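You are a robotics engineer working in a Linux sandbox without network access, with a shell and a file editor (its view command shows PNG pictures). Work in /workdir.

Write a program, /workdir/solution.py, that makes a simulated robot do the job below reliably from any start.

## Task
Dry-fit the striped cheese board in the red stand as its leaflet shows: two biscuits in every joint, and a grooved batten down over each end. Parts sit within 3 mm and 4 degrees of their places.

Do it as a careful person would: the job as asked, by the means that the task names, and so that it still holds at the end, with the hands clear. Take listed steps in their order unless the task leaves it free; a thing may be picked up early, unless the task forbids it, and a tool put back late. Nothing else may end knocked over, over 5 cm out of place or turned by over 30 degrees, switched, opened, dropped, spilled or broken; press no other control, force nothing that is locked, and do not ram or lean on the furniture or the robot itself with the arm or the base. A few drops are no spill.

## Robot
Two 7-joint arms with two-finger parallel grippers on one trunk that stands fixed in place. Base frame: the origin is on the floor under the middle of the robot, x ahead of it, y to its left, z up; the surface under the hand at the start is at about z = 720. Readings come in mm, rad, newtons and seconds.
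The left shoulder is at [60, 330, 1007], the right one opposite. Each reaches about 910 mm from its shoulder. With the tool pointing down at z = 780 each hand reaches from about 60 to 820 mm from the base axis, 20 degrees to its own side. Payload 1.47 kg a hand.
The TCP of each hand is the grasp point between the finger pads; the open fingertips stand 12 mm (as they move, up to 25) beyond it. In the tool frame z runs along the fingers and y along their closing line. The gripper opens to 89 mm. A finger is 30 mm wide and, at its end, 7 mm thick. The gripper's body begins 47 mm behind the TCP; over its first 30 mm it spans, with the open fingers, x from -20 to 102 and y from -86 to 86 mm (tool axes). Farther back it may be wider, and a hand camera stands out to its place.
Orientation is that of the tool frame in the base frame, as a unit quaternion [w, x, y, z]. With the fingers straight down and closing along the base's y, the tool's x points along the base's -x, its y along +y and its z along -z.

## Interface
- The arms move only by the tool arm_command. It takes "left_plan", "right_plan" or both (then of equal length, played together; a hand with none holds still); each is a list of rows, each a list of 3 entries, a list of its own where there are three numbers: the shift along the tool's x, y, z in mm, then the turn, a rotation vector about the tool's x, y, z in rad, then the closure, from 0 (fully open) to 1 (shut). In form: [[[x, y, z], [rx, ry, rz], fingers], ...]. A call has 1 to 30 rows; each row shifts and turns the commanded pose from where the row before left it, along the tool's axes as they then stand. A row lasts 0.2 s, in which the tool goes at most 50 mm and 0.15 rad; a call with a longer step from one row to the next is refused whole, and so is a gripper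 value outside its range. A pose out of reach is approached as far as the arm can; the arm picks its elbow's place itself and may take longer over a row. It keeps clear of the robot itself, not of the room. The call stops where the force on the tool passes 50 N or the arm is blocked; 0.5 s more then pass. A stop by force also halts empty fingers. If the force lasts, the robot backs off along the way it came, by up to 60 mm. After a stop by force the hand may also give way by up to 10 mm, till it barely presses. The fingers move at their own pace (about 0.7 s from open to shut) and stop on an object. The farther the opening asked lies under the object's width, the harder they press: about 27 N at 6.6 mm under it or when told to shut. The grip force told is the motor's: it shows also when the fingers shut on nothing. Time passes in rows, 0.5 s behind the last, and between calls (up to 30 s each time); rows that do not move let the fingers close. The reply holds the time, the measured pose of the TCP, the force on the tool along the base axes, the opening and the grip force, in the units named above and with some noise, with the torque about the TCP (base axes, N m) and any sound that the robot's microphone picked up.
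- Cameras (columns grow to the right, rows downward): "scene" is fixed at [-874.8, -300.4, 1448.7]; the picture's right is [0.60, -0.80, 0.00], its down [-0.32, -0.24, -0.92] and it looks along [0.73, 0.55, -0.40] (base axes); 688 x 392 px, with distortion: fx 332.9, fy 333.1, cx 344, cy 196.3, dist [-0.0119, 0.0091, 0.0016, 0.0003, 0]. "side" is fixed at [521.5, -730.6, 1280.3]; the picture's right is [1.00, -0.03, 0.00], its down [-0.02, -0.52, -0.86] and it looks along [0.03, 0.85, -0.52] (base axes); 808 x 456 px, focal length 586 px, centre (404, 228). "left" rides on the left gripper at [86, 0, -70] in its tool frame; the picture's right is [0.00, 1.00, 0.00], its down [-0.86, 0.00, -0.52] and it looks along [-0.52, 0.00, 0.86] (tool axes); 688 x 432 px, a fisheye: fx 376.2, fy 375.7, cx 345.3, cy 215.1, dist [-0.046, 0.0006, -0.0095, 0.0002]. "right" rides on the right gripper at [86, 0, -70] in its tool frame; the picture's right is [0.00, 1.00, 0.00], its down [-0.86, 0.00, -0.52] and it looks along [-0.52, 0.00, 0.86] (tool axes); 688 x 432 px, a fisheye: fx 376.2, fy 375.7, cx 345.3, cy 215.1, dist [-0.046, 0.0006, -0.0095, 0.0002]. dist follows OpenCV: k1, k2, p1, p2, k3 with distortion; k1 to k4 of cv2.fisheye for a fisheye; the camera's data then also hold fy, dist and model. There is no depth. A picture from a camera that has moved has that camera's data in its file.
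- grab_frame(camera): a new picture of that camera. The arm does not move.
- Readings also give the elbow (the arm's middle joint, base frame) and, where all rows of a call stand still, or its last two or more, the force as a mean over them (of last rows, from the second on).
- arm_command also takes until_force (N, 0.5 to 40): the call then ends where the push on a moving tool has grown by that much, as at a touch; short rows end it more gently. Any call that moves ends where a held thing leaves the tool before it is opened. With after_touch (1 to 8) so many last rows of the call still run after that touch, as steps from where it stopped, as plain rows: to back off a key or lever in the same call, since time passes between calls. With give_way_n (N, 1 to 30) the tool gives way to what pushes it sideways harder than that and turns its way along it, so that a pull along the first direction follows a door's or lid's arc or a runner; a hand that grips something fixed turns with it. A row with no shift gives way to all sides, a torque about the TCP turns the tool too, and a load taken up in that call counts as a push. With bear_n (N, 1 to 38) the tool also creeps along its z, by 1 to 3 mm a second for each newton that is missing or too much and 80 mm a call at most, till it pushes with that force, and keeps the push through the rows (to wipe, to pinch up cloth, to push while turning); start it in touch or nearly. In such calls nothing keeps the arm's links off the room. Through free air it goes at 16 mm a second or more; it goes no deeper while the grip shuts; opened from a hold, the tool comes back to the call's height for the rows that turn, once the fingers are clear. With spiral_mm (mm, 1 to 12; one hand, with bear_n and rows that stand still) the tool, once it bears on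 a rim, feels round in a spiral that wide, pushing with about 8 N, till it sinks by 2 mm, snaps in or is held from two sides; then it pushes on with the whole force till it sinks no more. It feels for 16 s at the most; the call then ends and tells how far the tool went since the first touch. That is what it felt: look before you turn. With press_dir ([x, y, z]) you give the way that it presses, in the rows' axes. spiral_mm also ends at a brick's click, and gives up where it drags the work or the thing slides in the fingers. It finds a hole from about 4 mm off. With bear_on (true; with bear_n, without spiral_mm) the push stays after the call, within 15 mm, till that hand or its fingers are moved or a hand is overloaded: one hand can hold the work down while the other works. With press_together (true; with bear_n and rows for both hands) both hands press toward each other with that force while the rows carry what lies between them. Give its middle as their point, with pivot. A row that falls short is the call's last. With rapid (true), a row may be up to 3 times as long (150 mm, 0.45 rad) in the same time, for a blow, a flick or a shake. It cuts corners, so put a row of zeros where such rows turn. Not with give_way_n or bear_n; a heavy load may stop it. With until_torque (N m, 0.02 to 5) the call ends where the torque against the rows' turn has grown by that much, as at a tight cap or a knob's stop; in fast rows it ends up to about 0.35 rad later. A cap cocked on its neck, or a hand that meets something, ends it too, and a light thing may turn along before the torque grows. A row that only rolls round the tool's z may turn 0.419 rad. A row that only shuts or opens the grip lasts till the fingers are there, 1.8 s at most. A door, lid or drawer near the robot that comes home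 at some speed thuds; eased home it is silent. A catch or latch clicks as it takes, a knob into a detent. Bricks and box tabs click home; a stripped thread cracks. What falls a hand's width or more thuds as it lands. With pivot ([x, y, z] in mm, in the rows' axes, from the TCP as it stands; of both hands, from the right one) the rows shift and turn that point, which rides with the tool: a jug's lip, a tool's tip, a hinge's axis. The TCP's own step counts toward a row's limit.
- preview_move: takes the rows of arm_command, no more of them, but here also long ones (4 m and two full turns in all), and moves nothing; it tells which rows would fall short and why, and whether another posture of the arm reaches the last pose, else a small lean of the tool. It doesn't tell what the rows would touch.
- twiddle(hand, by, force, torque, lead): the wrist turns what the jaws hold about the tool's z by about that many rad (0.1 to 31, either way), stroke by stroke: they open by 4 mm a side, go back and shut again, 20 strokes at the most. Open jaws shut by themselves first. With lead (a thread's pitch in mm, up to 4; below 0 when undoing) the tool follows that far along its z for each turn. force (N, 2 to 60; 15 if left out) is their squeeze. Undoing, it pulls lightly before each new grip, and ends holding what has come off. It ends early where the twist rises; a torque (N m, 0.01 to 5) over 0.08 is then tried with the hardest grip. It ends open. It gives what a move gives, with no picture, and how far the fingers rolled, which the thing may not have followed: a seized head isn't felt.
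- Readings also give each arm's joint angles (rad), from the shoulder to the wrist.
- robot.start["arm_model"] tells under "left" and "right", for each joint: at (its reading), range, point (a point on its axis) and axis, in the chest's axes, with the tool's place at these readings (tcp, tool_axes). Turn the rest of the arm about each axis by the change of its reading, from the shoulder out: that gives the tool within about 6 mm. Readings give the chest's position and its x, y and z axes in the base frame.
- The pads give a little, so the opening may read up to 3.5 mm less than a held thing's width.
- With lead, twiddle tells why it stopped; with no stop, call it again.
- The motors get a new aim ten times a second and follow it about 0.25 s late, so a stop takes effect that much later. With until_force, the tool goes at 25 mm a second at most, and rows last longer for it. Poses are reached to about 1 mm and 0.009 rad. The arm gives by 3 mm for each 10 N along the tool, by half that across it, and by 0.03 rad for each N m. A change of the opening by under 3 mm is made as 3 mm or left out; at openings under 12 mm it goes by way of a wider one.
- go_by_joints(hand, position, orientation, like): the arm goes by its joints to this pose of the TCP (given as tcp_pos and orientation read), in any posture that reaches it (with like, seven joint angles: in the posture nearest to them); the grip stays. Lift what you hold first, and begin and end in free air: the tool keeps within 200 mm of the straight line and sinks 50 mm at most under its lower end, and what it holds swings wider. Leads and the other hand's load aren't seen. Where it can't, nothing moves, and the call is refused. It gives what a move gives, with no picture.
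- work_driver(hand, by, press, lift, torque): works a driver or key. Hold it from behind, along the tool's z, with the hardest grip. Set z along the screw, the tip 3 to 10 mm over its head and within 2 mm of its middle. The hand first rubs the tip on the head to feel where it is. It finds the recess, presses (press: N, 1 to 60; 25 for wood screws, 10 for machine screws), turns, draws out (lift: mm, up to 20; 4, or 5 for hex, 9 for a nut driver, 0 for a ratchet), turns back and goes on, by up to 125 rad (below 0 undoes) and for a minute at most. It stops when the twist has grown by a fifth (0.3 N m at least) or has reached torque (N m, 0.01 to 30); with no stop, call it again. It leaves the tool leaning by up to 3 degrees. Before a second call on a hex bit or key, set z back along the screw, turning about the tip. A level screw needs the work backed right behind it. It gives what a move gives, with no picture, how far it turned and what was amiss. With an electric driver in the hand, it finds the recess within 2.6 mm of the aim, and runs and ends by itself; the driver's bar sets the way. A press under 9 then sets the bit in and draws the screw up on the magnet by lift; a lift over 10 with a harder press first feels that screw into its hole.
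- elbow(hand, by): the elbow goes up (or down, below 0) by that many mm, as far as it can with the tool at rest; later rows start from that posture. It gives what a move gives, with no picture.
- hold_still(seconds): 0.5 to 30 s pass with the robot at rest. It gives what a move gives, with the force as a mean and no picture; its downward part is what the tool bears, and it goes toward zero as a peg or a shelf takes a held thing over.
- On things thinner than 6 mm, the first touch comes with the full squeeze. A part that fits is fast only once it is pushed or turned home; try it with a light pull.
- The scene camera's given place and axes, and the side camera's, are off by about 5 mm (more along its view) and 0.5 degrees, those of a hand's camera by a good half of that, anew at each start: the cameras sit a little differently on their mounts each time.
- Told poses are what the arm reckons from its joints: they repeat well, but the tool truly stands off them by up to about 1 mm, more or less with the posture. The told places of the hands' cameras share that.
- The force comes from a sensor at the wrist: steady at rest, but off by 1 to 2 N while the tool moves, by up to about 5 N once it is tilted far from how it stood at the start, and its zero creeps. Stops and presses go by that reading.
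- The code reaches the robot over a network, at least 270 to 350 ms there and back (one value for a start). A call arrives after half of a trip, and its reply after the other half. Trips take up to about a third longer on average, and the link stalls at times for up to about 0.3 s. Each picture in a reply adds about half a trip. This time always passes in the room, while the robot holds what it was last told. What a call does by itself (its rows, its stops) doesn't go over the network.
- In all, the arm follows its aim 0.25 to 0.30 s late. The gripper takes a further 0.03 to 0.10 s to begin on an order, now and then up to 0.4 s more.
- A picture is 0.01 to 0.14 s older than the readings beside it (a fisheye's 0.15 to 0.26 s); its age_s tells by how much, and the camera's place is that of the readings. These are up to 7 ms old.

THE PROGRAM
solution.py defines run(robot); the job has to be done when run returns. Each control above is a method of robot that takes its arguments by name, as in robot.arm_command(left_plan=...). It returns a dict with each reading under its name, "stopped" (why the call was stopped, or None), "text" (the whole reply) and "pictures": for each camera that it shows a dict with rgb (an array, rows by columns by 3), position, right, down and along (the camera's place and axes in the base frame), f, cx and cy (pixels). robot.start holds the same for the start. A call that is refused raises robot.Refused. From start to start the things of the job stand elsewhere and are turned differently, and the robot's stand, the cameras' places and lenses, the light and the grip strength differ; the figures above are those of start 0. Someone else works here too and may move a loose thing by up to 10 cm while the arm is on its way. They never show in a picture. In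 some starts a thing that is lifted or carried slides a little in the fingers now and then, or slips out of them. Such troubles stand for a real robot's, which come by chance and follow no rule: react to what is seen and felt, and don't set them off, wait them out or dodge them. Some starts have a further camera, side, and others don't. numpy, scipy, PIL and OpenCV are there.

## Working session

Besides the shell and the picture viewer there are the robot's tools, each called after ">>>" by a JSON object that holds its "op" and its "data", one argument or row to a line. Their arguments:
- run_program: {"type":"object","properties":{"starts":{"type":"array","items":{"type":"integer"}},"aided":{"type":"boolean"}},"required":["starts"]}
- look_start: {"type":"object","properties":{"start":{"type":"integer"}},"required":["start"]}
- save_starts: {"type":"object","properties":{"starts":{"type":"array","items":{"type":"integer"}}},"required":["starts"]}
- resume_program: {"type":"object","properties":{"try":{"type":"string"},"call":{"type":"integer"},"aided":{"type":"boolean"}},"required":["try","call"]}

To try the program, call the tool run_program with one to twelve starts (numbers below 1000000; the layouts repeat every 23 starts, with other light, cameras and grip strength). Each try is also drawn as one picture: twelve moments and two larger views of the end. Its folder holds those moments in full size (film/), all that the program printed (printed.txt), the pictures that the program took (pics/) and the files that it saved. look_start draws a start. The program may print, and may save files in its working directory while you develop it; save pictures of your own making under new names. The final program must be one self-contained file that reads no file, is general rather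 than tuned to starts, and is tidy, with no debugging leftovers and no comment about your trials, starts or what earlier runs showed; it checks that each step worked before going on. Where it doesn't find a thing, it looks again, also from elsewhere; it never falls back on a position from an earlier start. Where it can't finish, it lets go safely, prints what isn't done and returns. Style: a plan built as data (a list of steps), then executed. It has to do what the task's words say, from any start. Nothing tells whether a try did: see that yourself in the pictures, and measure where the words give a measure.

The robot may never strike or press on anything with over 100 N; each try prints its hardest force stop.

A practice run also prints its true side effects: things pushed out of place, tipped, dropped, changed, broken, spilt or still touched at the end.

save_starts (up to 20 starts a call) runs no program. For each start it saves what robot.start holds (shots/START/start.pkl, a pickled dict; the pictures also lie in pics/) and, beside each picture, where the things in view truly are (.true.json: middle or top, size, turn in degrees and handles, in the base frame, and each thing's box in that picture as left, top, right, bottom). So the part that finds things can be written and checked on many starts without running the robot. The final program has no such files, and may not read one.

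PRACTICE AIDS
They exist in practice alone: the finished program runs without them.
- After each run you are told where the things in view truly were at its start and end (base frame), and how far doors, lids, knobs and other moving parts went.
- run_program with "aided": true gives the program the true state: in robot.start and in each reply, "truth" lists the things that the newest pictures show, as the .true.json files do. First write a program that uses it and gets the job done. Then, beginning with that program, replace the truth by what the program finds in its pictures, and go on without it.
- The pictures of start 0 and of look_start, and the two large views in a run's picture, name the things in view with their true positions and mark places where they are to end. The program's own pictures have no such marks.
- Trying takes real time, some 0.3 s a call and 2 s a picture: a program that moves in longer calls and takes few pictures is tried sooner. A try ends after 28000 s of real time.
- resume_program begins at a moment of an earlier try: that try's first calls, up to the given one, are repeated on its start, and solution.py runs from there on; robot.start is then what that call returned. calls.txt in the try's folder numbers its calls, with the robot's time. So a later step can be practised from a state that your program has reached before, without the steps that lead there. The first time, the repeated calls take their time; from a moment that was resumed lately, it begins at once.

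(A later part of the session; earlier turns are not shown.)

```bash
cd /workdir; cat src/40_plan.py
```

```text
# ---------------------------------------------------------------- choosing grips

SIDES = [Pose(R=np.round(R)) for R in Rotation.create_group("O").as_matrix()]
BODY_POINTS = np.concatenate([box.points(10.0) for box in BODY[:3]])
FINGER_ROOM = 6.0  # between each open finger and the part
LIFT = 35.0
TIPPED = (0, 8, -8, 15, -15, 22, -22)  # degrees by which the fingers may tip a stave on the bench as they shut
EASED = (0, 1, -1, 2, -2, 3, -3, 4, -4)  # degrees by which a part may be tilted on its way into a joint


@dataclass(eq=False)
class Grip:
    hand: Hand
    tool: Pose  # in the part's axes
    width: float  # 0 for a push with shut fingers
    depth: float
    cost: float


@dataclass(eq=False)
class Hold:
    """A grip on a part in one pose, which may be tilted from its resting pose for the arm to reach it."""
    grip: Grip
    part: Part
    tilt: float
    lift: float
    cost: float

    def tool(self, height=0.0):
        tool = tilted(self.part, self.tilt) * self.grip.tool
        return tool.shifted(way_up(self.part, tool) * height)

    @property
    def opening(self):
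        tipping = self.part.free * STAVE[2] * abs(math.sin(math.radians(self.tilt)))
        return self.grip.width and self.grip.width + 2 * FINGER_ROOM + tipping

    def is_clear(self, obstacles):
        hull = Hull(self.opening)
        return all(self.grip.hand.clearance(self.tool(height), hull, obstacles) >= 0
                   for height in np.linspace(0, self.lift, 4))


def tilted(part, degrees):
    """A part's pose when it is tilted about the edge by which it rests or enters its joint."""
    if not degrees:
        return part.pose
    half, angle = part.kind.shape.half, math.radians(degrees)
    pivot, R = np.array([half[0] - 4.0, 0, -half[2]]), turn(np.eye(3)[part.kind.slack_axis] * angle)
    return part.pose * Pose(pivot - R @ pivot + UP * half[1] * abs(math.sin(angle)), R)


def way_up(part, tool):
    """The direction in which a part is lifted: along the finger pads, unless something guides it."""
    return unit(UP - tool.R[2, 1] * tool.R[:, 1]) if part.free else UP


def body_is_clear(half, tool):
    """Whether the gripper's body keeps off the part that it grips."""
    return Box(Pose(), half).distance(tool.to_base(BODY_POINTS)).min() > 5.0


def side_grips(hands, kind, side, leans, spots):
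    """Grips from the side that is the z of this frame, with the camera toward its x."""
    half = np.abs(side.R.T) @ kind.shape.half
    for (i, lean), (j, (along, depth)) in itertools.product(enumerate(np.radians(leans)), enumerate(spots)):
        R = orientation(0, 0, lean)
        tips = np.array([along, 0, half[2] - depth + FINGER_WIDTH / 2 * abs(math.sin(lean))])
        tool = Pose(tips - FINGER_REACH * R[:, 2], R)
        _, down, ahead = (tool * NOMINAL_MOUNT).to_local(half * [1, 0, 1])
        if body_is_clear(half, tool):
            cost = i + j + 4.0 * (abs(down) > 0.58 * ahead)
            yield from (Grip(hand, side * tool, 2 * half[1], depth, cost) for hand in hands)


def fitting_grips(hands, kind):
    """The grips with which a part can go into the board."""
    return [grip for twin in Part(kind, Pose()).twins() for grip in side_grips(hands, kind, twin, kind.leans, kind.spots)]


def carrying_grips(hands, part):
    """Grips from above on a part as it rests."""
    grips = []
    for side in SIDES:
        half = np.abs(side.R.T) @ part.kind.shape.half
        if (part.pose * side).R[2, 2] > 0.7 and half[1] < 20.0:
            spots = [(-share * half[0], min(19.0, 2 * half[2] - 2.0)) for share in ((0, 0.35, 0.7) if half[0] > 50 else (0,))]
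            grips += side_grips(hands, part.kind, side, (25, 12, 38, 0), spots)
    return grips


def rescue_grips(hands, part):
    """Grips from above on a part that lies anyhow. A leaning tool takes it with the lower corners of its pads."""
    half, upward, grips = part.kind.shape.half, part.pose.R[2], []
    length = half * (half > 50)
    for across in (*np.eye(3), *-np.eye(3)):
        width, slope = 2 * abs(across @ half), across @ upward
        if width > 60 or abs(slope) > 0.6:
            continue
        up = unit(upward - slope * across)
        shares = (0, 0.35, -0.35, 0.65, -0.65, 0.85, -0.85) if length.any() else (0,)
        for share, degrees, below in itertools.product(shares, (0, 5, -5, 15, -15, 30, -30, 45, -45, 58, -58), (6.0, 0.0)):
            lean = math.radians(degrees)
            R = np.column_stack([np.cross(across, up), across, up]) @ orientation(0, 0, lean)
            inset = min(6.0, (below / 2 + 1.2) / abs(math.sin(lean))) if degrees else FINGER_WIDTH / 2
            beyond = (below - inset * abs(math.sin(lean))) / math.cos(lean)
            tool = Pose(share * length, R) * Pose([np.sign(lean) * (FINGER_WIDTH / 2 - inset), 0, beyond - finger_reach(width)])
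            if body_is_clear(half, tool):
                cost = abs(degrees) / (30.0 if below else 8.0) + 2.0 * abs(share) + 2.0 * (below == 0)
                grips += [Grip(hand, tool, width, below, cost) for hand in hands]
    return grips


def holds(grips, parts, tilts, lift):
    """The ways in which these grips reach a part in one of these poses, straight up from it too; cheapest first."""
    found = []
    for part, tilt in itertools.product(parts, tilts):
        pose = tilted(part, tilt)
        for grip in grips:
            hand, tool = grip.hand, pose * grip.tool
            if tool.R[2, 2] < -0.3:
                stretch = max(hand.stretch(tool), hand.stretch(tool.shifted(way_up(part, tool) * lift)))
                if stretch <= MOST_STRETCH:
                    twist = abs(math.remainder(tool.yaw + 0.8 * hand.mirror, math.tau))
                    across = -hand.mirror * tool.p[1] / 200.0
                    strain = max(0.0, stretch - EASY_STRETCH) / 5.0 + max(0.0, twist - 1.0) + max(0.0, across)
                    found.append(Hold(grip, part, tilt, lift, strain + abs(tilt) * (0.25 if part.free else 3.0)))
    return sorted(found, key=lambda hold: hold.cost)


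def taking_holds(grips, part):
    on_edge = part.kind.slack_axis == 0 and not part.fallen
    return holds(grips, [part], (TIPPED if part.free else EASED) if on_edge else (0,), LIFT)


def fitting_holds(grips, place):
    return holds(grips, [Part(place.kind, pose) for pose in place.twins()], EASED, place.kind.travel + 6.0)


@dataclass
class Transfer:
    take: Hold
    put: Hold

    @property
    def cost(self):
        return self.take.grip.cost + self.take.cost + self.put.cost


def cheapest_transfer(takes, puts, obstacles):
    """The cheapest pair of holds with the same grip that both keep clear."""
    by_grip, clear = {}, functools.cache(lambda hold: hold.is_clear(obstacles))
    for put in puts:
        by_grip.setdefault(put.grip, []).append(put)
    transfers = [Transfer(take, put) for take in takes for put in by_grip.get(take.grip, ())]
    return next((t for t in sorted(transfers, key=lambda t: t.cost) if clear(t.take) and clear(t.put)), None)


def plan_fitting(hands, part, place, obstacles):
    """How one hand brings a part from where it is to its place in the board, if any can."""
    grips = fitting_grips(hands, part.kind)
    return cheapest_transfer(taking_holds(grips, part), fitting_holds(grips, place), obstacles)


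class Room:
    """How far each place on the bare bench is from anything else."""

    def __init__(self, bare, obstacles):
        free = bare & ~np.any([box.distance(PlanView.grid(box.pose.p[2])) < 0 for box in obstacles], axis=0)
        self.map = distance_transform_edt(free) * PlanView.PITCH

    @staticmethod
    def look_up(image, points):
        return map_coordinates(image, ((points[..., :2] - PlanView.place(0, 0)) / PlanView.PITCH).T, order=0, mode="nearest")

    def round(self, outlines):
        """The least room round each outline of points."""
        return self.look_up(self.map, outlines).min(0)

    def detour(self):
        """How far each place is from the front of the bench between the hands, going round whatever stands on it."""
        straight = np.linalg.norm(PlanView.grid(0.0)[..., :2] - MEETING_POINTS[0][:2], axis=-1)
        reached, detour = straight < 60.0, straight / 3.0
        for _ in range(80):
            reached = binary_dilation(reached, iterations=4, mask=self.map > 10.0)
            detour += 4 * PlanView.PITCH * ~reached
        return detour

    def hardship(self, outline):
        """How hard a part with this outline is to get."""
        return self.look_up(self.detour, outline).mean() / 6.0 - 0.7 * min(self.round(outline), 60.0)

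    def spots(self, part):
        """Places where a part could stand, or a fallen one lie, each with the room round it."""
        rest = laid_level(part.kind.shape, Pose(R=part.pose.R if part.fallen else None), BENCH_Z)
        outline = part.kind.shape.box(rest).points(20.0)
        nudges = np.array(list(itertools.product(range(0, 40, 10), range(0, 50, 10), [0])))
        for yaw, *corner in itertools.product(np.radians(range(0, 360, 30)), range(500, 680, 40), range(-300, 450, 50), [0]):
            rooms = self.round((corner + nudges)[:, None] + outline @ turn(UP * yaw).T)
            if rooms.max() > 16.0:
                yield Part(part.kind, Pose.level(corner + nudges[rooms.argmax()], yaw) * rest, True, part.fallen), rooms.max()


def best_grips(candidates, obstacles, count=3):
    """A few cheap, clear holds for each hand and way round."""
    groups = {}
    for hold in sorted(candidates, key=lambda hold: hold.grip.cost + hold.cost):
        group = groups.setdefault((hold.grip.hand, *np.sign(np.round(hold.grip.tool.R[:, 1]))), {})
        if len(group) < count and hold.grip not in group and hold.is_clear(obstacles):
            group[hold.grip] = hold
    return [hold for group in groups.values() for hold in group.values()]


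def plan_setting_aside(takes, place, spots, hands, obstacles, later_obstacles):
    """How a part gets to one of these spots on the bench, from where it can later go to its place."""
    fits = best_grips(fitting_holds(fitting_grips(hands, place.kind), place), later_obstacles)
    options = []
    for spot, room in spots:
        downs = [Transfer(take, put) for take in takes for put in holds([take.grip], [spot], (0,), LIFT)]
        ups = [Transfer(take, fit) for fit in fits for take in holds([fit.grip], [spot], (0,), LIFT)]
        if downs and ups:
            down, up = min(downs, key=lambda t: t.cost), min(ups, key=lambda t: t.cost)
            options.append((down.cost + up.cost + max(0.0, 60.0 - room) / 8.0, down, up))
    return next((down for _, down, up in sorted(options, key=lambda option: option[0])
                 if down.put.is_clear(obstacles) and up.take.is_clear(later_obstacles)), None)


def plan_laying_out(takes, spots, obstacles):
    """How a fallen part gets to a roomy spot between the hands."""
    transfers = [(take.grip.cost + take.cost + put.cost + abs(spot.pose.p[1]) / 40.0 + max(0.0, 70.0 - room) / 6.0, Transfer(take, put))
                 for spot, room in spots for take in takes for put in holds([take.grip], [spot], (0,), LIFT)]
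    return next((transfer for _, transfer in sorted(transfers, key=lambda t: t[0]) if transfer.put.is_clear(obstacles)), None)


def drag_shifts(part, along, room, obstacles):
    """The shifts that bring a fallen part more into the open when it is pressed this far along its length, each with
    what it gains. An end can only be pulled, and the rest then trails."""
    half = part.kind.shape.half
    length = part.pose.R @ (half * (half > 50))
    spine = part.pose.p + np.outer(np.linspace(along - 0.4 * along, along, 3) if along else np.linspace(-0.9, 0.9, 7), length)
    gaps = [min(box.distance(spine).min(), np.median(half)) - 1.5 for box in obstacles]
    for yaw in 2 * ALL_YAWS[::2]:
        way = np.array([math.cos(yaw), math.sin(yaw), 0])
        for shift in np.outer(np.arange(6.0, 200.0, 6.0), way) if along * (way @ length) > -20.0 else ():
            if any(box.distance(spine + shift).min() < gap for box, gap in zip(obstacles, gaps)) or spine[:, 0].min() + shift[0] < 520:
                break
            gain = room.hardship(spine) - room.hardship(spine + shift) - np.linalg.norm(shift) / 15.0
            if gain > 0 and np.linalg.norm(shift) > 20:
                yield gain, shift


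def pressing_holds(hands, part, along, obstacles):
    """How a corner of the shut fingers can be set on a fallen part, this far along its length."""
    half, grips = part.kind.shape.half, []
    top = part.pose.to_base(along * half * (half > 50)) + UP * np.min(half / (np.abs(part.pose.R[2]) + 1e-9))
    for azimuth, lean in itertools.product(2 * ALL_YAWS[::4], np.radians([20, 35, 50, 62])):
        tool = Pose(top, orientation(azimuth, 0, lean)) * Pose([FINGER_WIDTH / 2, 0, -FINGER_REACH])
        grips += [Grip(hand, part.pose.inverse() * tool, 0.0, 0.0, lean) for hand in hands]
    return best_grips(holds(grips, [part], (0,), LIFT), obstacles)


def plan_drag(hands, part, room, obstacles):
    """How shut fingers slide a fallen part straight to where it is easier to get: their hold and the shift."""
    options, hull = [], Hull(0.0)
    for along in (0, 0.85, -0.85) if part.kind.shape.half.max() > 50 else (0,):
        presses = sorted(pressing_holds(hands, part, along, obstacles), key=lambda press: press.cost + press.grip.cost)
        options += [(gain, presses, shift) for gain, shift in drag_shifts(part, along, room, obstacles) if presses]
    for _, presses, shift in sorted(options, key=lambda option: -option[0]):
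        for press in presses:
            hand, tools = press.grip.hand, [press.tool().shifted(shift * share) for share in np.linspace(1, 0, 10)]
            if hand.stretch(tools[0]) <= MOST_STRETCH and all(hand.clearance(tool, hull, obstacles) >= 0 for tool in tools):
                return press, shift
    return None


# ---------------------------------------------------------------- passing a part from hand to hand

MEETING_POINTS = [(560, 0, 880), (540, 0, 950), (520, 0, 1020)]
MEETING_TURNS = [(0, -25, 0), (0, -5, 0), (0, -45, 0), (0, -25, 30), (0, -25, -30)]  # degrees about x, y and z


@dataclass
class Handover:
    take: Hold  # of the giving hand
    meeting: Pose  # of the part
    put: Hold  # of the other hand


def can_meet(giving, taking):
    """Whether two grips on one part leave room for each other, coming and going."""
    if not -0.8 < giving.tool.R[:, 2] @ taking.tool.R[:, 2] < 0.45:
        return False
    hull = Hull(taking.width + 2 * FINGER_ROOM)
    boxes = [box.grown(8.0) for box in BODY] + finger_boxes(giving.width) + finger_boxes(giving.width + 2 * FINGER_ROOM)
    for giver, taker in ((0, 0), (0, RUN_UP / 2), (RUN_UP / 2, 0)):
        points = backed_off(giving.tool, giver).to_local(backed_off(taking.tool, taker).to_base(hull.points))
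        if any(np.any(box.distance(points) < hull.room + 2.0) for box in boxes):
            return False
    return True


def meeting_poses(giving, taking):
    """Poses of a part in which each hand comes from its own side, and the taking hand's camera looks down."""
    a, b = giving.tool.R[:, 2], taking.tool.R[:, 2]
    level = Rotation.align_vectors([-UP, [0, taking.hand.mirror, 0]], [a + b, a - b])[0]
    for point, degrees in itertools.product(MEETING_POINTS, MEETING_TURNS):
        R = (Rotation.from_euler("xyz", degrees, degrees=True) * level).as_matrix()
        if (R @ taking.tool.R @ NOMINAL_MOUNT.R)[2, 2] < -0.3:
            yield Pose(point - R @ (giving.tool.p + taking.tool.p) / 2, R)


def plan_handover(takes, place, hands, obstacles):
    """How a part gets from one of these holds into the other hand, in a grip with which that hand can fit it."""
    fits = best_grips(fitting_holds(fitting_grips(hands, place.kind), place), obstacles)
    pairs = [Transfer(take, fit) for take in takes for fit in fits if take.grip.hand is not fit.grip.hand]
    for pair in sorted(pairs, key=lambda pair: pair.cost + pair.put.grip.cost):
        grips = pair.take.grip, pair.put.grip
        for meeting in meeting_poses(*grips) if can_meet(*grips) else ():
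            if all(grip.hand.can_take(meeting * grip.tool, Part(place.kind, grip.tool.inverse()), obstacles) for grip in grips):
                return Handover(pair.take, meeting, pair.put)
    return None
```

```bash
cd /workdir; cat src/50_job.py
```

```text
# ---------------------------------------------------------------- the job

# Where the hands look from: x, y, z and lean in degrees. The later rounds are for what the first doesn't show.
SURVEY_ROUNDS = [{"left": [(580, 400, 1020, 42), (580, 170, 1020, 42)], "right": [(580, -350, 1020, 42), (580, -120, 1020, 42)]},
                 {"left": [(690, 330, 1010, 36), (520, 60, 980, 30)], "right": [(690, -250, 1040, 36), (520, -250, 980, 30)]}]
STUDY_ANGLES = [(0, 55), (26, 35), (0, 15), (-26, 35)]  # pitch and lean in degrees
SIDE_STEP = np.array([-45.0, 0.0, 0.0])  # toward the robot, to see past a held part
SEARCH = [(0, across) for across in (0, 0.9, -0.9, 1.8, -1.8, 2.7, -2.7)]  # along and across the board
BATTEN_SEARCH = (*SEARCH[:3], (1.2, 0), (-1.2, 0), *SEARCH[3:5], (1.2, 1), (1.2, -1))
SEATED, RACKED = 5.5, 3.0  # a part that misses its joint, or its slot in the rack, stops twice as high
BATTEN_STAND_OFF = 2.5
FOLLOW = 0.4  # the share of its offset across the board that a stave passes on to the next
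TOLERANCE = {STAVE_SHAPE: 1.6, BISCUIT_SHAPE: 2.3, BATTEN_SHAPE: 2.2}  # beyond which a part is set right
LIKE_ENOUGH = 0.6
DRAG_PRESS = 1.5  # mm by which the arm is made to give, for about 5 N
ATTEMPTS = 8


def eased(hand, part):
    """The tool pose that brings the held part to this pose, tilted no more than the arm's reach asks for."""
    tools = [tilted(part, tilt) * hand.load.pose.inverse() for tilt in EASED]
    return next((tool for tool in tools if hand.stretch(tool) <= MOST_STRETCH), min(tools, key=hand.stretch))


def present_hold(hand):
    """The hold that a hand has on its load."""
    return Hold(Grip(hand, hand.load.pose.inverse(), hand.grip_width, hand.origin.grip.depth, 0.0), hand.held(), 0, 0.0, 0.0)


def looking_at(hand, R, point, distance):
    """The tool pose of this orientation from which the camera looks straight at a point."""
    camera = Pose(R=R) * hand.mount
    return Pose(point - camera.to_base([0, 0, distance]), R)


class Job:
    def __init__(self, robot):
        self.hands = [Hand(robot, side) for side in ("left", "right")]
        self.steps = leaflet_steps()
        self.stand, self.rack, self.holder = None, None, None
        self.bare = np.zeros((len(PlanView.X), len(PlanView.Y)), bool)
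        self.loose = []
        self.fitted = {}  # for each step done, its part as seen, in the stand's axes
        self.put_in = {}  # for each step whose part has gone in, the hold by which it did
        self.doubts = []  # the places at which a part could not be taken
        self.active = None

    # The scene

    def board(self, without=None):
        """The parts that have been put in."""
        return [self.fitted.get(step, step.part).carried(self.stand) for step in self.put_in if step is not without]

    def open_steps(self):
        return [step for step in self.steps if step not in self.fitted]

    def fixtures(self):
        return [box for box in (self.stand and STAND_SHAPE.box(self.stand), self.rack, self.holder) if box]

    def obstacles(self, without=None):
        """Everything on the bench but a loose part or that of a step."""
        return self.fixtures() + [part.box for part in self.loose + self.board(without) if part is not without]

    def wooden(self, without=None):
        """The wooden things whose places are known."""
        return [part.box for part in self.loose + self.board() if part is not without]

    def stray_wood(self, views, without=None):
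        return StrayWood(views, self.wooden(without) + [self.holder] * bool(self.holder))

    def use(self, hand):
        """Makes room for this hand."""
        self.active = hand
        for other in self.hands:
            if other is not hand and other.miss(other.rest) > 20.0:
                other.retire(self.obstacles() + hand.boxes())

    def get_ready(self):
        for hand in self.hands:
            hand.retire(self.obstacles())

    def overview(self, hand, stations):
        """Views of the bench from above. The first ones also show where the camera sits on the hand."""
        self.use(hand)
        hand.open(FULL_OPENING)
        shots = []
        for *point, lean in stations:
            hand.travel(Pose(point, orientation(0, 0, math.radians(lean))), self.obstacles())
            shots.append((hand.picture(), hand.tool))
        if hand.mount is NOMINAL_MOUNT:
            mount, share = calibrate_mount([picture for picture, _ in shots])
            if share < 0.5:
                raise Mishap(f"the {hand.side} camera does not show the fingers clearly")
            hand.mount = mount
            hand.bench = PlanView(hand.view(*shots[-1])).bench
        return [hand.view(*shot).behind([part.box for part in self.board()]) for shot in shots]

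    def missing(self):
        """The kinds of the parts that are neither fitted nor known on the bench, largest first."""
        kinds = Counter(step.part.kind for step in self.open_steps()) - Counter(part.kind for part in self.loose)
        return sorted(kinds.elements(), key=lambda kind: -kind.shape.half.prod())

    def survey(self):
        """Finds the stand and the parts that are not in it yet. If any is missing, it looks again from elsewhere, and
        then for parts that have fallen."""
        views, found = [], []
        for stations in SURVEY_ROUNDS:
            for hand in sorted(self.hands, key=lambda hand: hand is not self.active):
                views += self.overview(hand, stations[hand.side])
            survey = Survey(views)
            self.bare |= survey.bare
            self.stand, self.rack = self.stand or survey.stand(), self.rack or survey.rack()
            if self.stand and self.rack:
                self.loose = found
                parts = survey.parts(self.missing(), self.rack, self.holder, self.wooden())
                found += [part for part in parts if self.doubts_about(part) < 2]
                if not self.missing():
                    break
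        if not (self.stand and self.rack):
            raise Mishap("the stand or the biscuit rack is not to be seen")
        self.holder = self.holder or holder_of([part for part in self.loose if part.kind is GROOVED_BATTEN])
        for kind in self.missing():
            pose, likeness = self.stray_wood(views).find(kind.shape, self.bench_area())
            if likeness > LIKE_ENOUGH:
                self.loose.append(Part(kind, pose, free=True, fallen=True))
        for part in self.loose:
            self.bare |= (part.free and not part.fallen) & (part.box.distance(PlanView.grid(part.pose.p[2])) < 30)

    def bench_area(self):
        """Where on the plan a part may lie."""
        area = cv2.morphologyEx(self.bare.astype(np.uint8), cv2.MORPH_CLOSE, np.ones((41, 41), np.uint8)) > 0
        fixtures = np.any([box.distance(PlanView.grid(box.pose.p[2])) < 30 for box in self.fixtures()], axis=0)
        return (area | fixtures) & (PlanView.X < FARTHEST_X)[:, None]

    def take_bearings(self, hand):
        """Looks closely at the stand, whose height is known, to learn how far the hand's readings are off in height."""
        self.use(hand)
        hand.open(STAVE[1], wait=False)
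        R = orientation(-hand.mirror * math.pi / 2, 0, math.radians(38))
        view = hand.look_from(looking_at(hand, R, self.stand.p, 250.0), self.obstacles())
        pose, share = locate([view.behind([part.box for part in self.loose])], STAND_SHAPE, self.stand,
                             [8, 6, 5, 0, 0, 0.015], [3, 3, 3, 0.004, 0.004, 0.008], BENCH_Z + STAND[2] - 6.0)
        if share < 0.5:
            raise Mishap("the stand is not to be seen clearly")
        hand.allow_for(pose.p[2] - self.stand.p[2])
        self.stand = squared(pose, self.stand.p[2])

    def recover(self):
        """After a mishap: empties the hand, draws it back and finds all parts anew."""
        self.clear_hand()
        self.survey()

    def clear_hand(self):
        hand = self.active
        if hand and hand.load:
            self.put_back(hand)
        elif hand:
            hand.open(hand.opening + 2 * FINGER_ROOM if hand.closure == 1.0 and hand.opening > 1.0 else hand.opening)
            hand.play([hand.within_reach(hand.aim.raised(70.0))], 20.0)

    # Taking a part

    @contextlib.contextmanager
    def doubting(self, part):
        """Notes the place if a part can't be taken there."""
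        try:
            yield
        except Mishap:
            self.doubts.append(part.pose.p)
            raise

    def doubts_about(self, part):
        return sum(part.box.distance(point) < 5.0 for point in self.doubts)

    def sight(self, view, part):
        """Where a resting part is in a close picture."""
        if part.kind is GROOVED_BATTEN:
            return locate_standing_batten([view], part.pose.p, 6.0)
        shift = (min(25.0, part.kind.shape.half[0] / 3), 7.0, 7.0)
        return locate_resting([view], part.kind.shape, part.pose, shift, 0.08, part.floor)

    def look_before_taking(self, hold):
        """Looks at the part from above its grip, and tells whether it is near enough to where it was thought to be."""
        hand, part = hold.grip.hand, hold.part
        self.use(hand)
        hand.open(hold.opening, wait=False)
        top = part.pose.p + UP * (part.box.corners()[:, 2].max() - part.pose.p[2])
        distance = 205.0 if part.kind.shape is STAVE_SHAPE else 165.0
        view = hand.look_from(looking_at(hand, hold.tool().R, top, distance), self.obstacles(), [hold.tool(LIFT), hold.tool()])
        pose, share = self.sight(view, part)
        if share < 0.45:
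            raise Mishap(f"the {part.kind.name} is not where it was seen")
        turned, part.pose = np.linalg.norm(turn_between(part.pose.R, pose.R)), squared(pose, part.pose.p[2])
        return turned < 0.15

    def is_still_there(self, hold, strict):
        """Goes over the part and makes sure that nobody has moved it meanwhile."""
        hand, part = hold.grip.hand, hold.part
        hand.travel(hold.tool(hold.grip.depth + 8.0), self.obstacles())
        pose, share = locate_resting([hand.view()], part.kind.shape, part.pose, 5.0, 0.04, part.floor, whole=strict)
        return share > (0.42 if strict else 0.3) and np.linalg.norm((pose.p - part.pose.p)[:2]) < 4.0

    def take(self, hold):
        """Grips the part from above it and lifts it."""
        hand, part = hold.grip.hand, hold.part
        with self.doubting(part):
            self.grasp(hold)
        self.loose.remove(part)
        hand.origin = hold
        hand.play([hand.aim.shifted(way_up(part, hand.aim) * hold.lift)], 12.0)

    def grasp(self, hold):
        hand, part = hold.grip.hand, hold.part
        thin = part.kind is OVAL_BISCUIT and hold.grip.depth < 1.0  # the fingertips then go down till they touch
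        if hand.feel(hold.tool(-4.0 * thin), 4.0 if thin else 5.0) and not (thin and hand.miss(hold.tool(-3.0)) < 6.0):
            raise Mishap(f"the {hand.side} hand met something on its way down to the {part.kind.name}")
        hand.shut(Part(part.kind, tilted(part, hold.tilt)), hold.grip.width)

    def fetch(self, part, plan):
        """Plans a transfer of a part, looks at the part, plans again if need be, and takes it."""
        with self.doubting(part):
            for looks in range(4):
                transfer = plan()
                if transfer is None:
                    return None
                if self.look_before_taking(transfer.take) and self.is_still_there(transfer.take, strict=looks < 2):
                    break
            else:
                raise Mishap(f"the looks at the {part.kind.name} disagree")
        self.take(transfer.take)
        return transfer

    def let_go(self, hand, depth):
        hand.open(hand.grip_width + 2 * FINGER_ROOM)
        hand.play([hand.aim.raised(depth + 12.0)], 20.0)

    # Setting a part aside

    def obstacles_at(self, step, without):
        """What will be in the way when it is this step's turn."""
        earlier = self.steps[:self.steps.index(step)]
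        due = {other.part.kind for other in earlier} - {other.part.kind for other in self.steps[len(earlier):]}
        return (self.fixtures() + [other.part.carried(self.stand).box.grown([0, 6, 0]) for other in earlier]
                + [part.box for part in self.loose if part is not without and part.kind not in due])

    def plan_aside(self, takes, part, step):
        obstacles = self.obstacles(part)
        return plan_setting_aside(takes, step.part.carried(self.stand), Room(self.bare, obstacles).spots(Part(part.kind, part.pose)),
                                  self.hands, obstacles, self.obstacles_at(step, part))

    def set_aside(self, part, step):
        """Stands a part on the bench where it can be taken up for its step."""
        def plan():
            grips = fitting_grips(self.hands, part.kind) + carrying_grips(self.hands, part)
            return self.plan_aside(best_grips(taking_holds(grips, part), self.obstacles(part)), part, step)

        transfer = self.fetch(part, plan)
        return transfer and self.set_down(transfer.put)

    def set_down(self, hold, height=15.0):
        hand, spot = hold.grip.hand, hold.part
        tool = tilted(spot, hold.tilt) * hand.load.pose.inverse()
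        hand.travel(tool.raised(height), self.obstacles(), [tool])
        hand.feel(tool.raised(-6.0), 3.0, 2.0)
        moved = Part(spot.kind, squared(hand.held().pose, spot.pose.p[2]), True, spot.fallen)
        self.loose.append(moved)
        self.let_go(hand, hold.grip.depth)
        return moved

    def put_back(self, hand):
        """Puts a held biscuit back in the rack if it came from there, and any other part on the bench."""
        hold, kind = hand.origin, hand.load.kind
        self.use(hand)
        hand.play([hand.within_reach(hand.aim.raised(min(kind.travel + 20.0, 1100.0 - hand.aim.p[2])))], 12.0)
        if kind is OVAL_BISCUIT and not hold.part.fallen:
            hand.travel(eased(hand, Part(kind, hold.part.pose.raised(30.0))), self.obstacles())
            self.search(hand, hold.part, 26.0, SEARCH, RACKED)
            return self.let_go(hand, hold.grip.depth)
        step, held = next(step for step in self.open_steps() if step.part.kind is kind), [present_hold(hand)]
        transfer = (kind is not OVAL_BISCUIT and self.plan_aside(held, hand.load, step)
                    or plan_laying_out(held, Room(self.bare, self.obstacles()).spots(hold.part), self.obstacles()))
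        if not (transfer or hold.part.free):
            raise Mishap(f"there is no room to put the {kind.name} down")
        self.set_down(transfer.put if transfer else hold, 45.0)

    def stave_steps(self):
        """Each loose stave with the step that it is meant for: of two alike, the harder one to get goes first."""
        pairs, left = [], sorted(self.loose, key=lambda part: -part.pose.p[0])
        for step in self.steps:
            part = next((part for part in left if part.kind is step.part.kind), None)
            if step not in self.fitted and part and part.kind.shape is STAVE_SHAPE:
< truncated lines 292-320 >
...      for z in BENCH_Z + np.array([0.0, RACK[2], STAND[2]]):
            level = laid_level(shape, pose, z)
            if np.linalg.norm(shape.box(level).corners() - shape.box(pose).corners(), axis=1).max() < 5.0:
                part.pose = squared(locate_resting(views, shape, level, 3.0, 0.03, z + 1.0)[0], level.p[2])
        part.pose = right_way_round(wood.views, part)

    def pick_up(self, hold):
        hand = hold.grip.hand
        self.use(hand)
        hand.open(hold.opening)
        hand.travel(hold.tool(LIFT), self.obstacles(), [hold.tool()])
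        self.take(hold)

    def drag(self, hold, shift):
        """Sets the fingertips on a part and slides it along."""
        hand, part = hold.grip.hand, hold.part
        self.use(hand)
        hand.open(0.0)
        hand.travel(hold.tool(LIFT), self.obstacles(), [hold.tool(), hold.tool().shifted(shift)])
        if hand.feel(hold.tool(-8.0), 3.0):
            start = hand.aim.raised(-DRAG_PRESS)
            hand.play([start])
            hand.feel(start.shifted(shift), 15.0, 8.0)
            part.pose = part.pose.shifted((hand.tool.p - start.p) * [1, 1, 0])
        hand.play([hand.within_reach(hand.aim.raised(LIFT))], 12.0)

    def retrieve(self, part, place):
        """Picks a fallen part up and, unless that grip will do, passes it to the other hand. Where it lies badly for
        that, it is first laid between the hands or slid into the open. Returns the hold by which it can be fitted."""
        for _ in range(5):
            self.study(part)
            obstacles = self.obstacles(part)
            wider = [box.grown(1.5 * self.doubts_about(part)) for box in obstacles]
            if transfer := part.kind is GROOVED_BATTEN and plan_fitting(self.hands, part, place, wider):
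                self.pick_up(transfer.take)
                return transfer.put
            takes = best_grips(taking_holds(rescue_grips(self.hands, part), part), wider, 8)
            if handover := plan_handover(takes, place, self.hands, self.obstacles()):
                self.pick_up(handover.take)
                return self.pass_on(handover.take.grip.hand, place)
            room = Room(self.bare, obstacles)
            if transfer := plan_laying_out(takes, room.spots(part), obstacles):
                self.pick_up(transfer.take)
                part = self.set_down(transfer.put)
            elif slide := plan_drag(self.hands, part, room, obstacles):
                self.drag(*slide)
            else:
                break
        raise Mishap(f"no hand can pick the fallen {part.kind.name} up")

    def see_offered(self, giver, grip):
        """The other hand looks twice at the part in this one. Tells whether it is turned as was assumed."""
        taker, part, shape = grip.hand, giver.held(), giver.load.kind.shape
        taker.open(grip.width + 2 * FINGER_ROOM, wait=False)
        tool, views = part.pose * grip.tool, []
        for R in (turn(0.5 * unit(np.cross(giver.tool.R[:, 2], tool.R[:, 2]))) @ tool.R, tool.R):
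            looking = looking_at(taker, R, tool.p, 150.0 + 0.5 * shape.half.max())
            view = taker.look_from(looking, self.obstacles() + giver.boxes(), [tool])
            views.append(view.behind([box.carried(giver.tool) for box in finger_boxes(giver.opening)]))
        pose = right_way_round(views, Part(part.kind, locate_offered(views, shape, part.pose)))
        giver.load.pose = giver.tool.inverse() * pose
        return np.linalg.norm(turn_between(pose.R, part.pose.R)) < 0.25

    def take_over(self, giver, grip):
        """The other hand grips the part that this one offers. Whichever is left without it draws back."""
        taker, part = grip.hand, giver.held()
        tool = part.pose * grip.tool
        taker.travel(backed_off(tool), self.obstacles() + giver.boxes(), [tool])
        try:
            if taker.feel(tool, 5.0):
                raise Mishap(f"the {taker.side} hand met something on its way to the {part.kind.name}")
            taker.shut(part, grip.width)
            taker.origin = Hold(grip, Part(part.kind, Pose(), fallen=True), 0, 0.0, 0.0)
        finally:
            empty, self.active = (giver, taker) if taker.load else (taker, giver)
            empty.open((giver.grip_width if taker.load else grip.width) + 2 * FINGER_ROOM)
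            empty.play([backed_off(empty.aim)], 12.0)
        self.use(taker)

    def pass_on(self, giver, place):
        """Passes the held part to the other hand. Returns the hold by which that one can fit it."""
        for _ in range(3):
            self.use(giver)
            held = present_hold(giver)
            handover = plan_handover([held], place, self.hands, self.obstacles())
            if handover is None:
                break
            giver.travel(handover.meeting * held.grip.tool, self.obstacles())
            if self.see_offered(giver, handover.put.grip):
                self.take_over(giver, handover.put.grip)
                return handover.put
        raise Mishap(f"the {place.kind.name} could not be passed from hand to hand")

    # Fitting a part

    def stand_in(self, view):
        """The stand's pose as this picture shows it."""
        view = view.behind([part.box for part in self.board()])
        pose, share = locate_top([view], STAND_SHAPE, self.stand, (7.0, 4.0, 0.0), 0.015, whole=False)
        return squared(pose, self.stand.p[2]) if share > 0.4 else self.stand

    def seat_in(self, view, step):
        """The stand's axes as the joint for this step has them in this picture. A biscuit goes by the stave under it;
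        a stave does so in part, to keep the board from wandering off the stand's middle."""
        staves = [part.pose for part in self.fitted.values() if part.kind.shape is STAVE_SHAPE]
        if not staves or step.part.kind is GROOVED_BATTEN:
            return self.stand_in(view)
        top, expected = staves[-1], self.stand * staves[-1]
        pose, share = locate_top([view], STAVE_SHAPE, expected, 5.0, 0.025, whole=False)
        if share < 0.4:
            raise Mishap("the board is not to be seen clearly")
        follow = 1.0 if step.part.kind is OVAL_BISCUIT else FOLLOW
        return squared(pose, expected.p[2]) * top.inverse() * Pose.level([0, follow * top.p[1], 0], follow * top.yaw)

    def take_aim(self, hold, step):
        """Looks at the held part and the board together. Returns the part at its place, as seen."""
        hand, kind, pose = hold.grip.hand, hold.part.kind, hold.part.pose
        beside = SIDE_STEP + UP * (kind.travel + 14.0)
        if kind is OVAL_BISCUIT:
            back = -hold.tool().R[:, 2] @ self.stand.R[:, 0]
            beside = UP * 55.0 + self.stand.R[:, 0] * (math.copysign(SLOT_OFFSET, back) - step.part.pose.p[0])
        way_in = [eased(hand, Part(kind, pose.raised(height))) for height in np.linspace(kind.travel + 4.0, 0, 3)]
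        view = hand.look_from(pose.shifted(beside) * hand.load.pose.inverse(), self.obstacles(), way_in)
        expected = hand.held().pose
        seen, share = locate_held(view, kind.shape, expected)
        if share > 0.4:
            hand.load.pose = between_pads(hand.tool.inverse() * seen)
        if share <= 0.4 or (kind is GROOVED_BATTEN and np.linalg.norm(seen.p - expected.p) > 4.0):
            raise Mishap(f"the {kind.name} has slid in the fingers")
        return hold.part.carried(self.seat_in(view.behind([hand.held().box.grown(1.5)]), step) * self.stand.inverse())

    def lower(self, hand, goal, start, end, force):
        """Lowers the held part, feeling its way, between two heights over a pose. Returns the height it got to."""
        hand.settle(eased(hand, Part(goal.kind, goal.pose.raised(start))), UP)
        hand.feel(eased(hand, Part(goal.kind, goal.pose.raised(end))), force, 2.0 if start - end < 30 else 5.0)
        return hand.held().pose.p[2] - goal.pose.p[2]

    def search(self, hand, goal, start, nudges, seated=SEATED):
        """Lowers the held part onto a pose, and tries a little beside it while it stops short."""
        for along, across in nudges:
            height = self.lower(hand, Part(goal.kind, goal.pose * Pose([along, across, 0])), start, -6.0, goal.kind.push)
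            if height < seated:
                return True
            start = min(start, height + 5.0)
        return False

    def seat(self, hand, goal):
        """Puts the held part into its joint. A batten slides down a little off the board and closes up at the foot."""
        kind, start = goal.kind, goal.kind.travel + 4.0
        if kind is not GROOVED_BATTEN:
            return self.search(hand, goal, start, SEARCH)
        foot = POCKET_DEPTH + 4.0
        for k, (_, across) in enumerate(SEARCH):
            off = Part(kind, goal.pose * Pose([-BATTEN_STAND_OFF - 0.5 * k, across, 0]))
            height = self.lower(hand, off, start, foot, kind.push)
            if height < foot + 3.0:
                return self.search(hand, goal, foot, BATTEN_SEARCH)
            start = height + 5.0
        return False

    def see_fitted(self, step, aside):
        """Looks at a part that has been put in. Returns its pose and its place as seen, or None."""
        hold = self.put_in[step]
        hand, kind, meant = hold.grip.hand, hold.part.kind, hold.part
        top = meant.pose.raised(kind.shape.half[2]).p
        tool = looking_at(hand, hold.tool().R, top, 215.0 if kind.shape is STAVE_SHAPE else 170.0)
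        view = hand.look_from(tool.shifted(SIDE_STEP * aside), self.obstacles())
        axes = self.seat_in(view.behind([meant.box]), step) if kind is OVAL_BISCUIT else self.stand_in(view)
        place = axes * self.stand.inverse() * meant.pose
        if kind is OVAL_BISCUIT:
            pose, share = locate([view], kind.shape, place, [4, 0.6, 0, 0, 0, 0], [3, 0.4, 0.7, 0.02, 0.02, 0.004], place.p[2] - 1.0)
        else:
            pose, share = locate_top([view], kind.shape, place, (8.0, 4.0, 4.0), 0.03)
        return (squared(pose, place.p[2]), place) if share > 0.4 else None

    def check(self, step):
        """Makes sure that a part sits in its place, and sets it right where two looks show that it doesn't."""
        hold, kind = self.put_in[step], step.part.kind
        self.use(hold.grip.hand)
        hold.grip.hand.open(hold.grip.width + 2 * FINGER_ROOM, wait=False)
        for tries_left in (2, 1, 0):
            looks = []
            for aside in (2.0, 1.0, 1.5) if kind is OVAL_BISCUIT else (0.0, 1.0, 0.5):
                look = self.see_fitted(step, aside) if len(looks) < 2 else None
                if look:
                    seen, place = look
                    offset, twist = (seen.p - place.p) @ self.stand.R, turn_between(place.R, seen.R)
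                    if abs(offset[0]) < (TOLERANCE[kind.shape] if tries_left else 3.0):
                        self.fitted[step] = Part(kind, Pose(step.part.pose.p + offset, turn(twist) @ step.part.pose.R))
                        return
                    looks.append((Part(kind, seen), offset[0]))
            if not looks or not tries_left:
                break
            self.set_right(step, *looks[0])
        raise Mishap(f"the {kind.name} is not seen in its place")

    def set_right(self, step, part, offset):
        """Takes hold of a part in the board again and moves it back along the board by its offset."""
        hold = Hold(self.put_in[step].grip, part, self.put_in[step].tilt, 0.0, 0.0)
        hand = hold.grip.hand
        hand.travel(hold.tool(hold.grip.depth + 8.0), self.obstacles(step))
        self.grasp(hold)
        hand.play([hand.aim.raised(4.0)])
        self.lower(hand, Part(part.kind, part.pose.shifted(-offset * self.stand.R[:, 0])), 4.0, -6.0, part.kind.push)
        self.let_go(hand, hold.grip.depth)

    def fetch_for(self, step):
        """Gets a part for this step into a hand that can fit it."""
        kind, place = step.part.kind, step.part.carried(self.stand)
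        parts = [part for part in self.loose if part.kind is kind]
        parts.sort(key=lambda part: part.pose.p[0] * (1 if kind is GROOVED_BATTEN else -1))
        if not parts:
            raise Mishap(f"no {kind.name} is to be seen")
        for part in parts:
            if part.fallen:
                return self.retrieve(part, place)
        transfer = None
        for part in parts:
            transfer = transfer or self.fetch(part, lambda: plan_fitting(self.hands, part, place, self.obstacles(part)))
        if transfer is None:
            part = self.set_aside(parts[0], step)
            transfer = part and self.fetch(part, lambda: plan_fitting(self.hands, part, place, self.obstacles(part)))
        if transfer is None:
            raise Mishap(f"no hand can fit the {kind.name}")
        return transfer.put

    def insert(self, step):
        """Fetches a part for this step and puts it in."""
        if step.part.kind.shape is STAVE_SHAPE:
            self.bring_out_staves()
        hold = self.fetch_for(step)
        hand, kind = hold.grip.hand, step.part.kind
        for _ in range(2):
            goal = self.take_aim(hold, step)
            if self.seat(hand, goal):
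                self.put_in[step] = hold
                return self.let_go(hand, hold.grip.depth)
            hand.play([eased(hand, Part(kind, goal.pose.raised(kind.travel + 10.0)))], 12.0)
        raise Mishap(f"the {kind.name} does not go in")

    def fit(self, step):
        """Does a step and checks it. A part that went in counts as fallen out again if none is missing on the bench."""
        kind = step.part.kind
        if [part.kind for part in self.loose].count(kind) == [other.part.kind for other in self.open_steps()].count(kind):
            self.put_in.pop(step, None)
        if step not in self.put_in:
            self.insert(step)
        self.check(step)


def run(robot):
    job = Job(robot)
    plan = [("bring the hands to the bench", job.get_ready),
            ("find the parts", job.survey),
            *[(f"take the {hand.side} hand's bearings", functools.partial(job.take_bearings, hand)) for hand in job.hands[::-1]],
            *[(f"fit {step.name}", functools.partial(job.fit, step)) for step in job.steps],
            ("see that the first batten has stayed in its place", functools.partial(job.check, job.steps[-2])),
            ("take the hands away", job.get_ready)]
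    for done, (name, action) in enumerate(plan):
        for attempt in range(ATTEMPTS):
            try:
                if attempt:
                    job.recover()
                action()
                break
            except (Mishap, robot.Refused) as trouble:
                print(f"{name}: {trouble}")
        else:
            for last_action in (job.clear_hand, job.get_ready):
                with contextlib.suppress(Mishap, robot.Refused):
                    last_action()
            print("Not done: " + "; ".join(name for name, _ in plan[done:]))
            return
    print("The board is dry-fitted.")
```

```bash
cd /workdir; sed -n 286,326p src/50_job.py; cat src/16_parts.py; cat src/00_head.py
```

```text
    def stave_steps(self):
        """Each loose stave with the step that it is meant for: of two alike, the harder one to get goes first."""
        pairs, left = [], sorted(self.loose, key=lambda part: -part.pose.p[0])
        for step in self.steps:
            part = next((part for part in left if part.kind is step.part.kind), None)
            if step not in self.fitted and part and part.kind.shape is STAVE_SHAPE:
                pairs.append((part, step))
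                left.remove(part)
        return pairs

    def bring_out_staves(self):
        """Moves the staves that the rising board would shut in."""
        for part, step in self.stave_steps()[1:]:
            if not (part.fallen or plan_fitting(self.hands, part, step.part.carried(self.stand), self.obstacles_at(step, part))):
                self.set_aside(part, step)

    # Getting a fallen part back

    def study(self, part):
        """Locates a fallen part by looking at it closely from several sides."""
        hand = min(self.hands, key=lambda hand: np.linalg.norm(hand.shoulder - part.pose.p))
        self.use(hand)
        hand.open(FULL_OPENING, wait=False)
        shape, azimuth, views = part.kind.shape, math.atan2(*(part.pose.p - hand.shoulder)[1::-1]), []
        for pitch, lean in np.radians(STUDY_ANGLES):
            tool = looking_at(hand, orientation(azimuth, pitch, lean), part.pose.p, 130.0 + shape.half.max())
            with contextlib.suppress(Mishap):
                views.append(hand.look_from(tool, self.obstacles()))
        wood = self.stray_wood(views, part)
        near = np.linalg.norm(PlanView.grid(part.pose.p[2]) - part.pose.p, axis=-1) < 50.0 + 1.5 * shape.half.max()
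        pose, likeness = wood.find(shape, self.bench_area() & near) if len(views) > 1 else (None, 0.0)
        if likeness < LIKE_ENOUGH:
            raise Mishap(f"the fallen {part.kind.name} is not to be seen clearly")
        part.pose = pose = wood.sharpened(shape, pose)
        for z in BENCH_Z + np.array([0.0, RACK[2], STAND[2]]):
            level = laid_level(shape, pose, z)
            if np.linalg.norm(shape.box(level).corners() - shape.box(pose).corners(), axis=1).max() < 5.0:
                part.pose = squared(locate_resting(views, shape, level, 3.0, 0.03, z + 1.0)[0], level.p[2])
        part.pose = right_way_round(wood.views, part)

    def pick_up(self, hold):
# ---------------------------------------------------------------- the parts and the leaflet

@dataclass(eq=False)
class Kind:
    """A kind of part and how it is handled."""
    name: str
    wood: str
    shape: Shape
    symmetries: tuple  # the axes about which a half turn leaves it the same
    leans: tuple  # of the tool toward its far end, in degrees, best first
    spots: tuple  # for the fingertips, best first: how far along it and how far down its sides
    slack_axis: int  # about which it may be tilted a little as it goes in
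    travel: float  # how far it goes down into its joint
    push: float  # the force that seats it, in N


def stave_kind(name, wood, symmetries):
    spots = tuple((along, 19.0) for along in (0, -15, 15, -30, 30, -45))
    return Kind(name, wood, STAVE_SHAPE, symmetries, (38, 44, 50, 56, 30), spots, 0, POCKET_DEPTH, 8.0)


BOTTOM_STAVE = stave_kind("slotted walnut stave", "walnut", (2,))
TOP_STAVE = stave_kind("plain walnut stave", "walnut", (2,))
MAPLE_STAVE = stave_kind("maple stave", "maple", (0, 1, 2))
CHERRY_STAVE = stave_kind("cherry stave", "cherry", (0, 1, 2))
OVAL_BISCUIT = Kind("biscuit", "beech", BISCUIT_SHAPE, (0, 1, 2), (40, 46, 52, 58, 32, 24), ((3, 9.0),),
                    0, BISCUIT[2] / 2, 4.0)
GROOVED_BATTEN = Kind("batten", "oak", BATTEN_SHAPE, (0,), (42, 36, 48, 54, 30, 60, 68), ((-2, 48), (-2, 60), (-2, 72)),
                      2, BATTEN[2], 8.0)


@dataclass(eq=False)
class Part:
    kind: Kind
    pose: Pose
    free: bool = False  # not in a rack, holder or joint
    fallen: bool = False  # not upright

    @property
    def box(self):
        return self.kind.shape.box(self.pose)

    @property
    def floor(self):
        """The height from which it is in sight."""
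        return 2.0 + (BENCH_Z if self.free else HOLDER_Z if self.kind is GROOVED_BATTEN else BENCH_Z + RACK[2] - 1.0)

    def carried(self, frame):
        return Part(self.kind, frame * self.pose)

    def twins(self):
        """The poses in which it would look the same."""
        return [self.pose, *[self.pose.half_turned(axis) for axis in self.kind.symmetries]]


@dataclass(eq=False)
class Step:
    """One step of the leaflet: a part, at its place in the stand's axes."""
    name: str
    part: Part


def leaflet_steps():
    steps, floor = [], STAND[2] / 2 - POCKET_DEPTH
    for level, kind in enumerate((BOTTOM_STAVE, MAPLE_STAVE, CHERRY_STAVE, MAPLE_STAVE, TOP_STAVE)):
        joint = floor + level * STAVE[2]
        for end, way in (("left", 1), ("right", -1)) if level else ():
            steps.append(Step(f"{end} biscuit of joint {level}", Part(OVAL_BISCUIT, Pose([way * SLOT_OFFSET, 0, joint]))))
        steps.append(Step(f"stave {level + 1}, the {kind.name}", Part(kind, Pose([0, 0, joint + STAVE[2] / 2]))))
    batten = Pose([-(STAVE[0] + BATTEN[0]) / 2 - BATTEN_PLAY, 0, floor + BATTEN[2] / 2])
    for end, yaw in (("right", 0.0), ("left", math.pi)):
        steps.append(Step(f"{end} batten", Part(GROOVED_BATTEN, Pose(R=turn(UP * yaw)) * batten)))
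    return steps


"""Dry-fits the striped cheese board in the red stand. Lengths are in mm, angles in rad unless named in degrees."""

import contextlib
import copy
import functools
import itertools
import math
from collections import Counter
from dataclasses import dataclass

import cv2
import numpy as np
from scipy.ndimage import binary_dilation, distance_transform_edt, gaussian_filter1d, label, map_coordinates, minimum_filter1d
from scipy.optimize import least_squares
from scipy.spatial.transform import Rotation

UP = np.array([0.0, 0.0, 1.0])

# The kit. A part's own axes start in its middle and run, as it sits in the board, along the board, across it and up.
# A batten's x points out of its groove.
BENCH_Z = 720.0
STAND = np.array([260.0, 70.0, 20.0])
POCKET_DEPTH = 12.0
STAVE = np.array([180.0, 18.0, 34.0])
TONGUE = np.array([8.0, 5.0])
SLOT_OFFSET = 48.0
BISCUIT = np.array([56.0, 4.0, 23.0])
BISCUIT_RACKED_Z = BENCH_Z + 17.3
RACK = np.array([158.0, 158.0, 11.0])
BATTEN = np.array([26.0, 18.0, 170.0])
GROOVE = np.array([10.2, 10.0])  # at the ends, where it flares
LIP_CHAMFER = 1.3
BATTEN_PLAY = 0.7
BATTEN_RACKED_Z = BENCH_Z + 91.0
HOLDER = np.array([154.0, 50.0, 26.0])
HOLDER_Z = BENCH_Z + HOLDER[2]
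```

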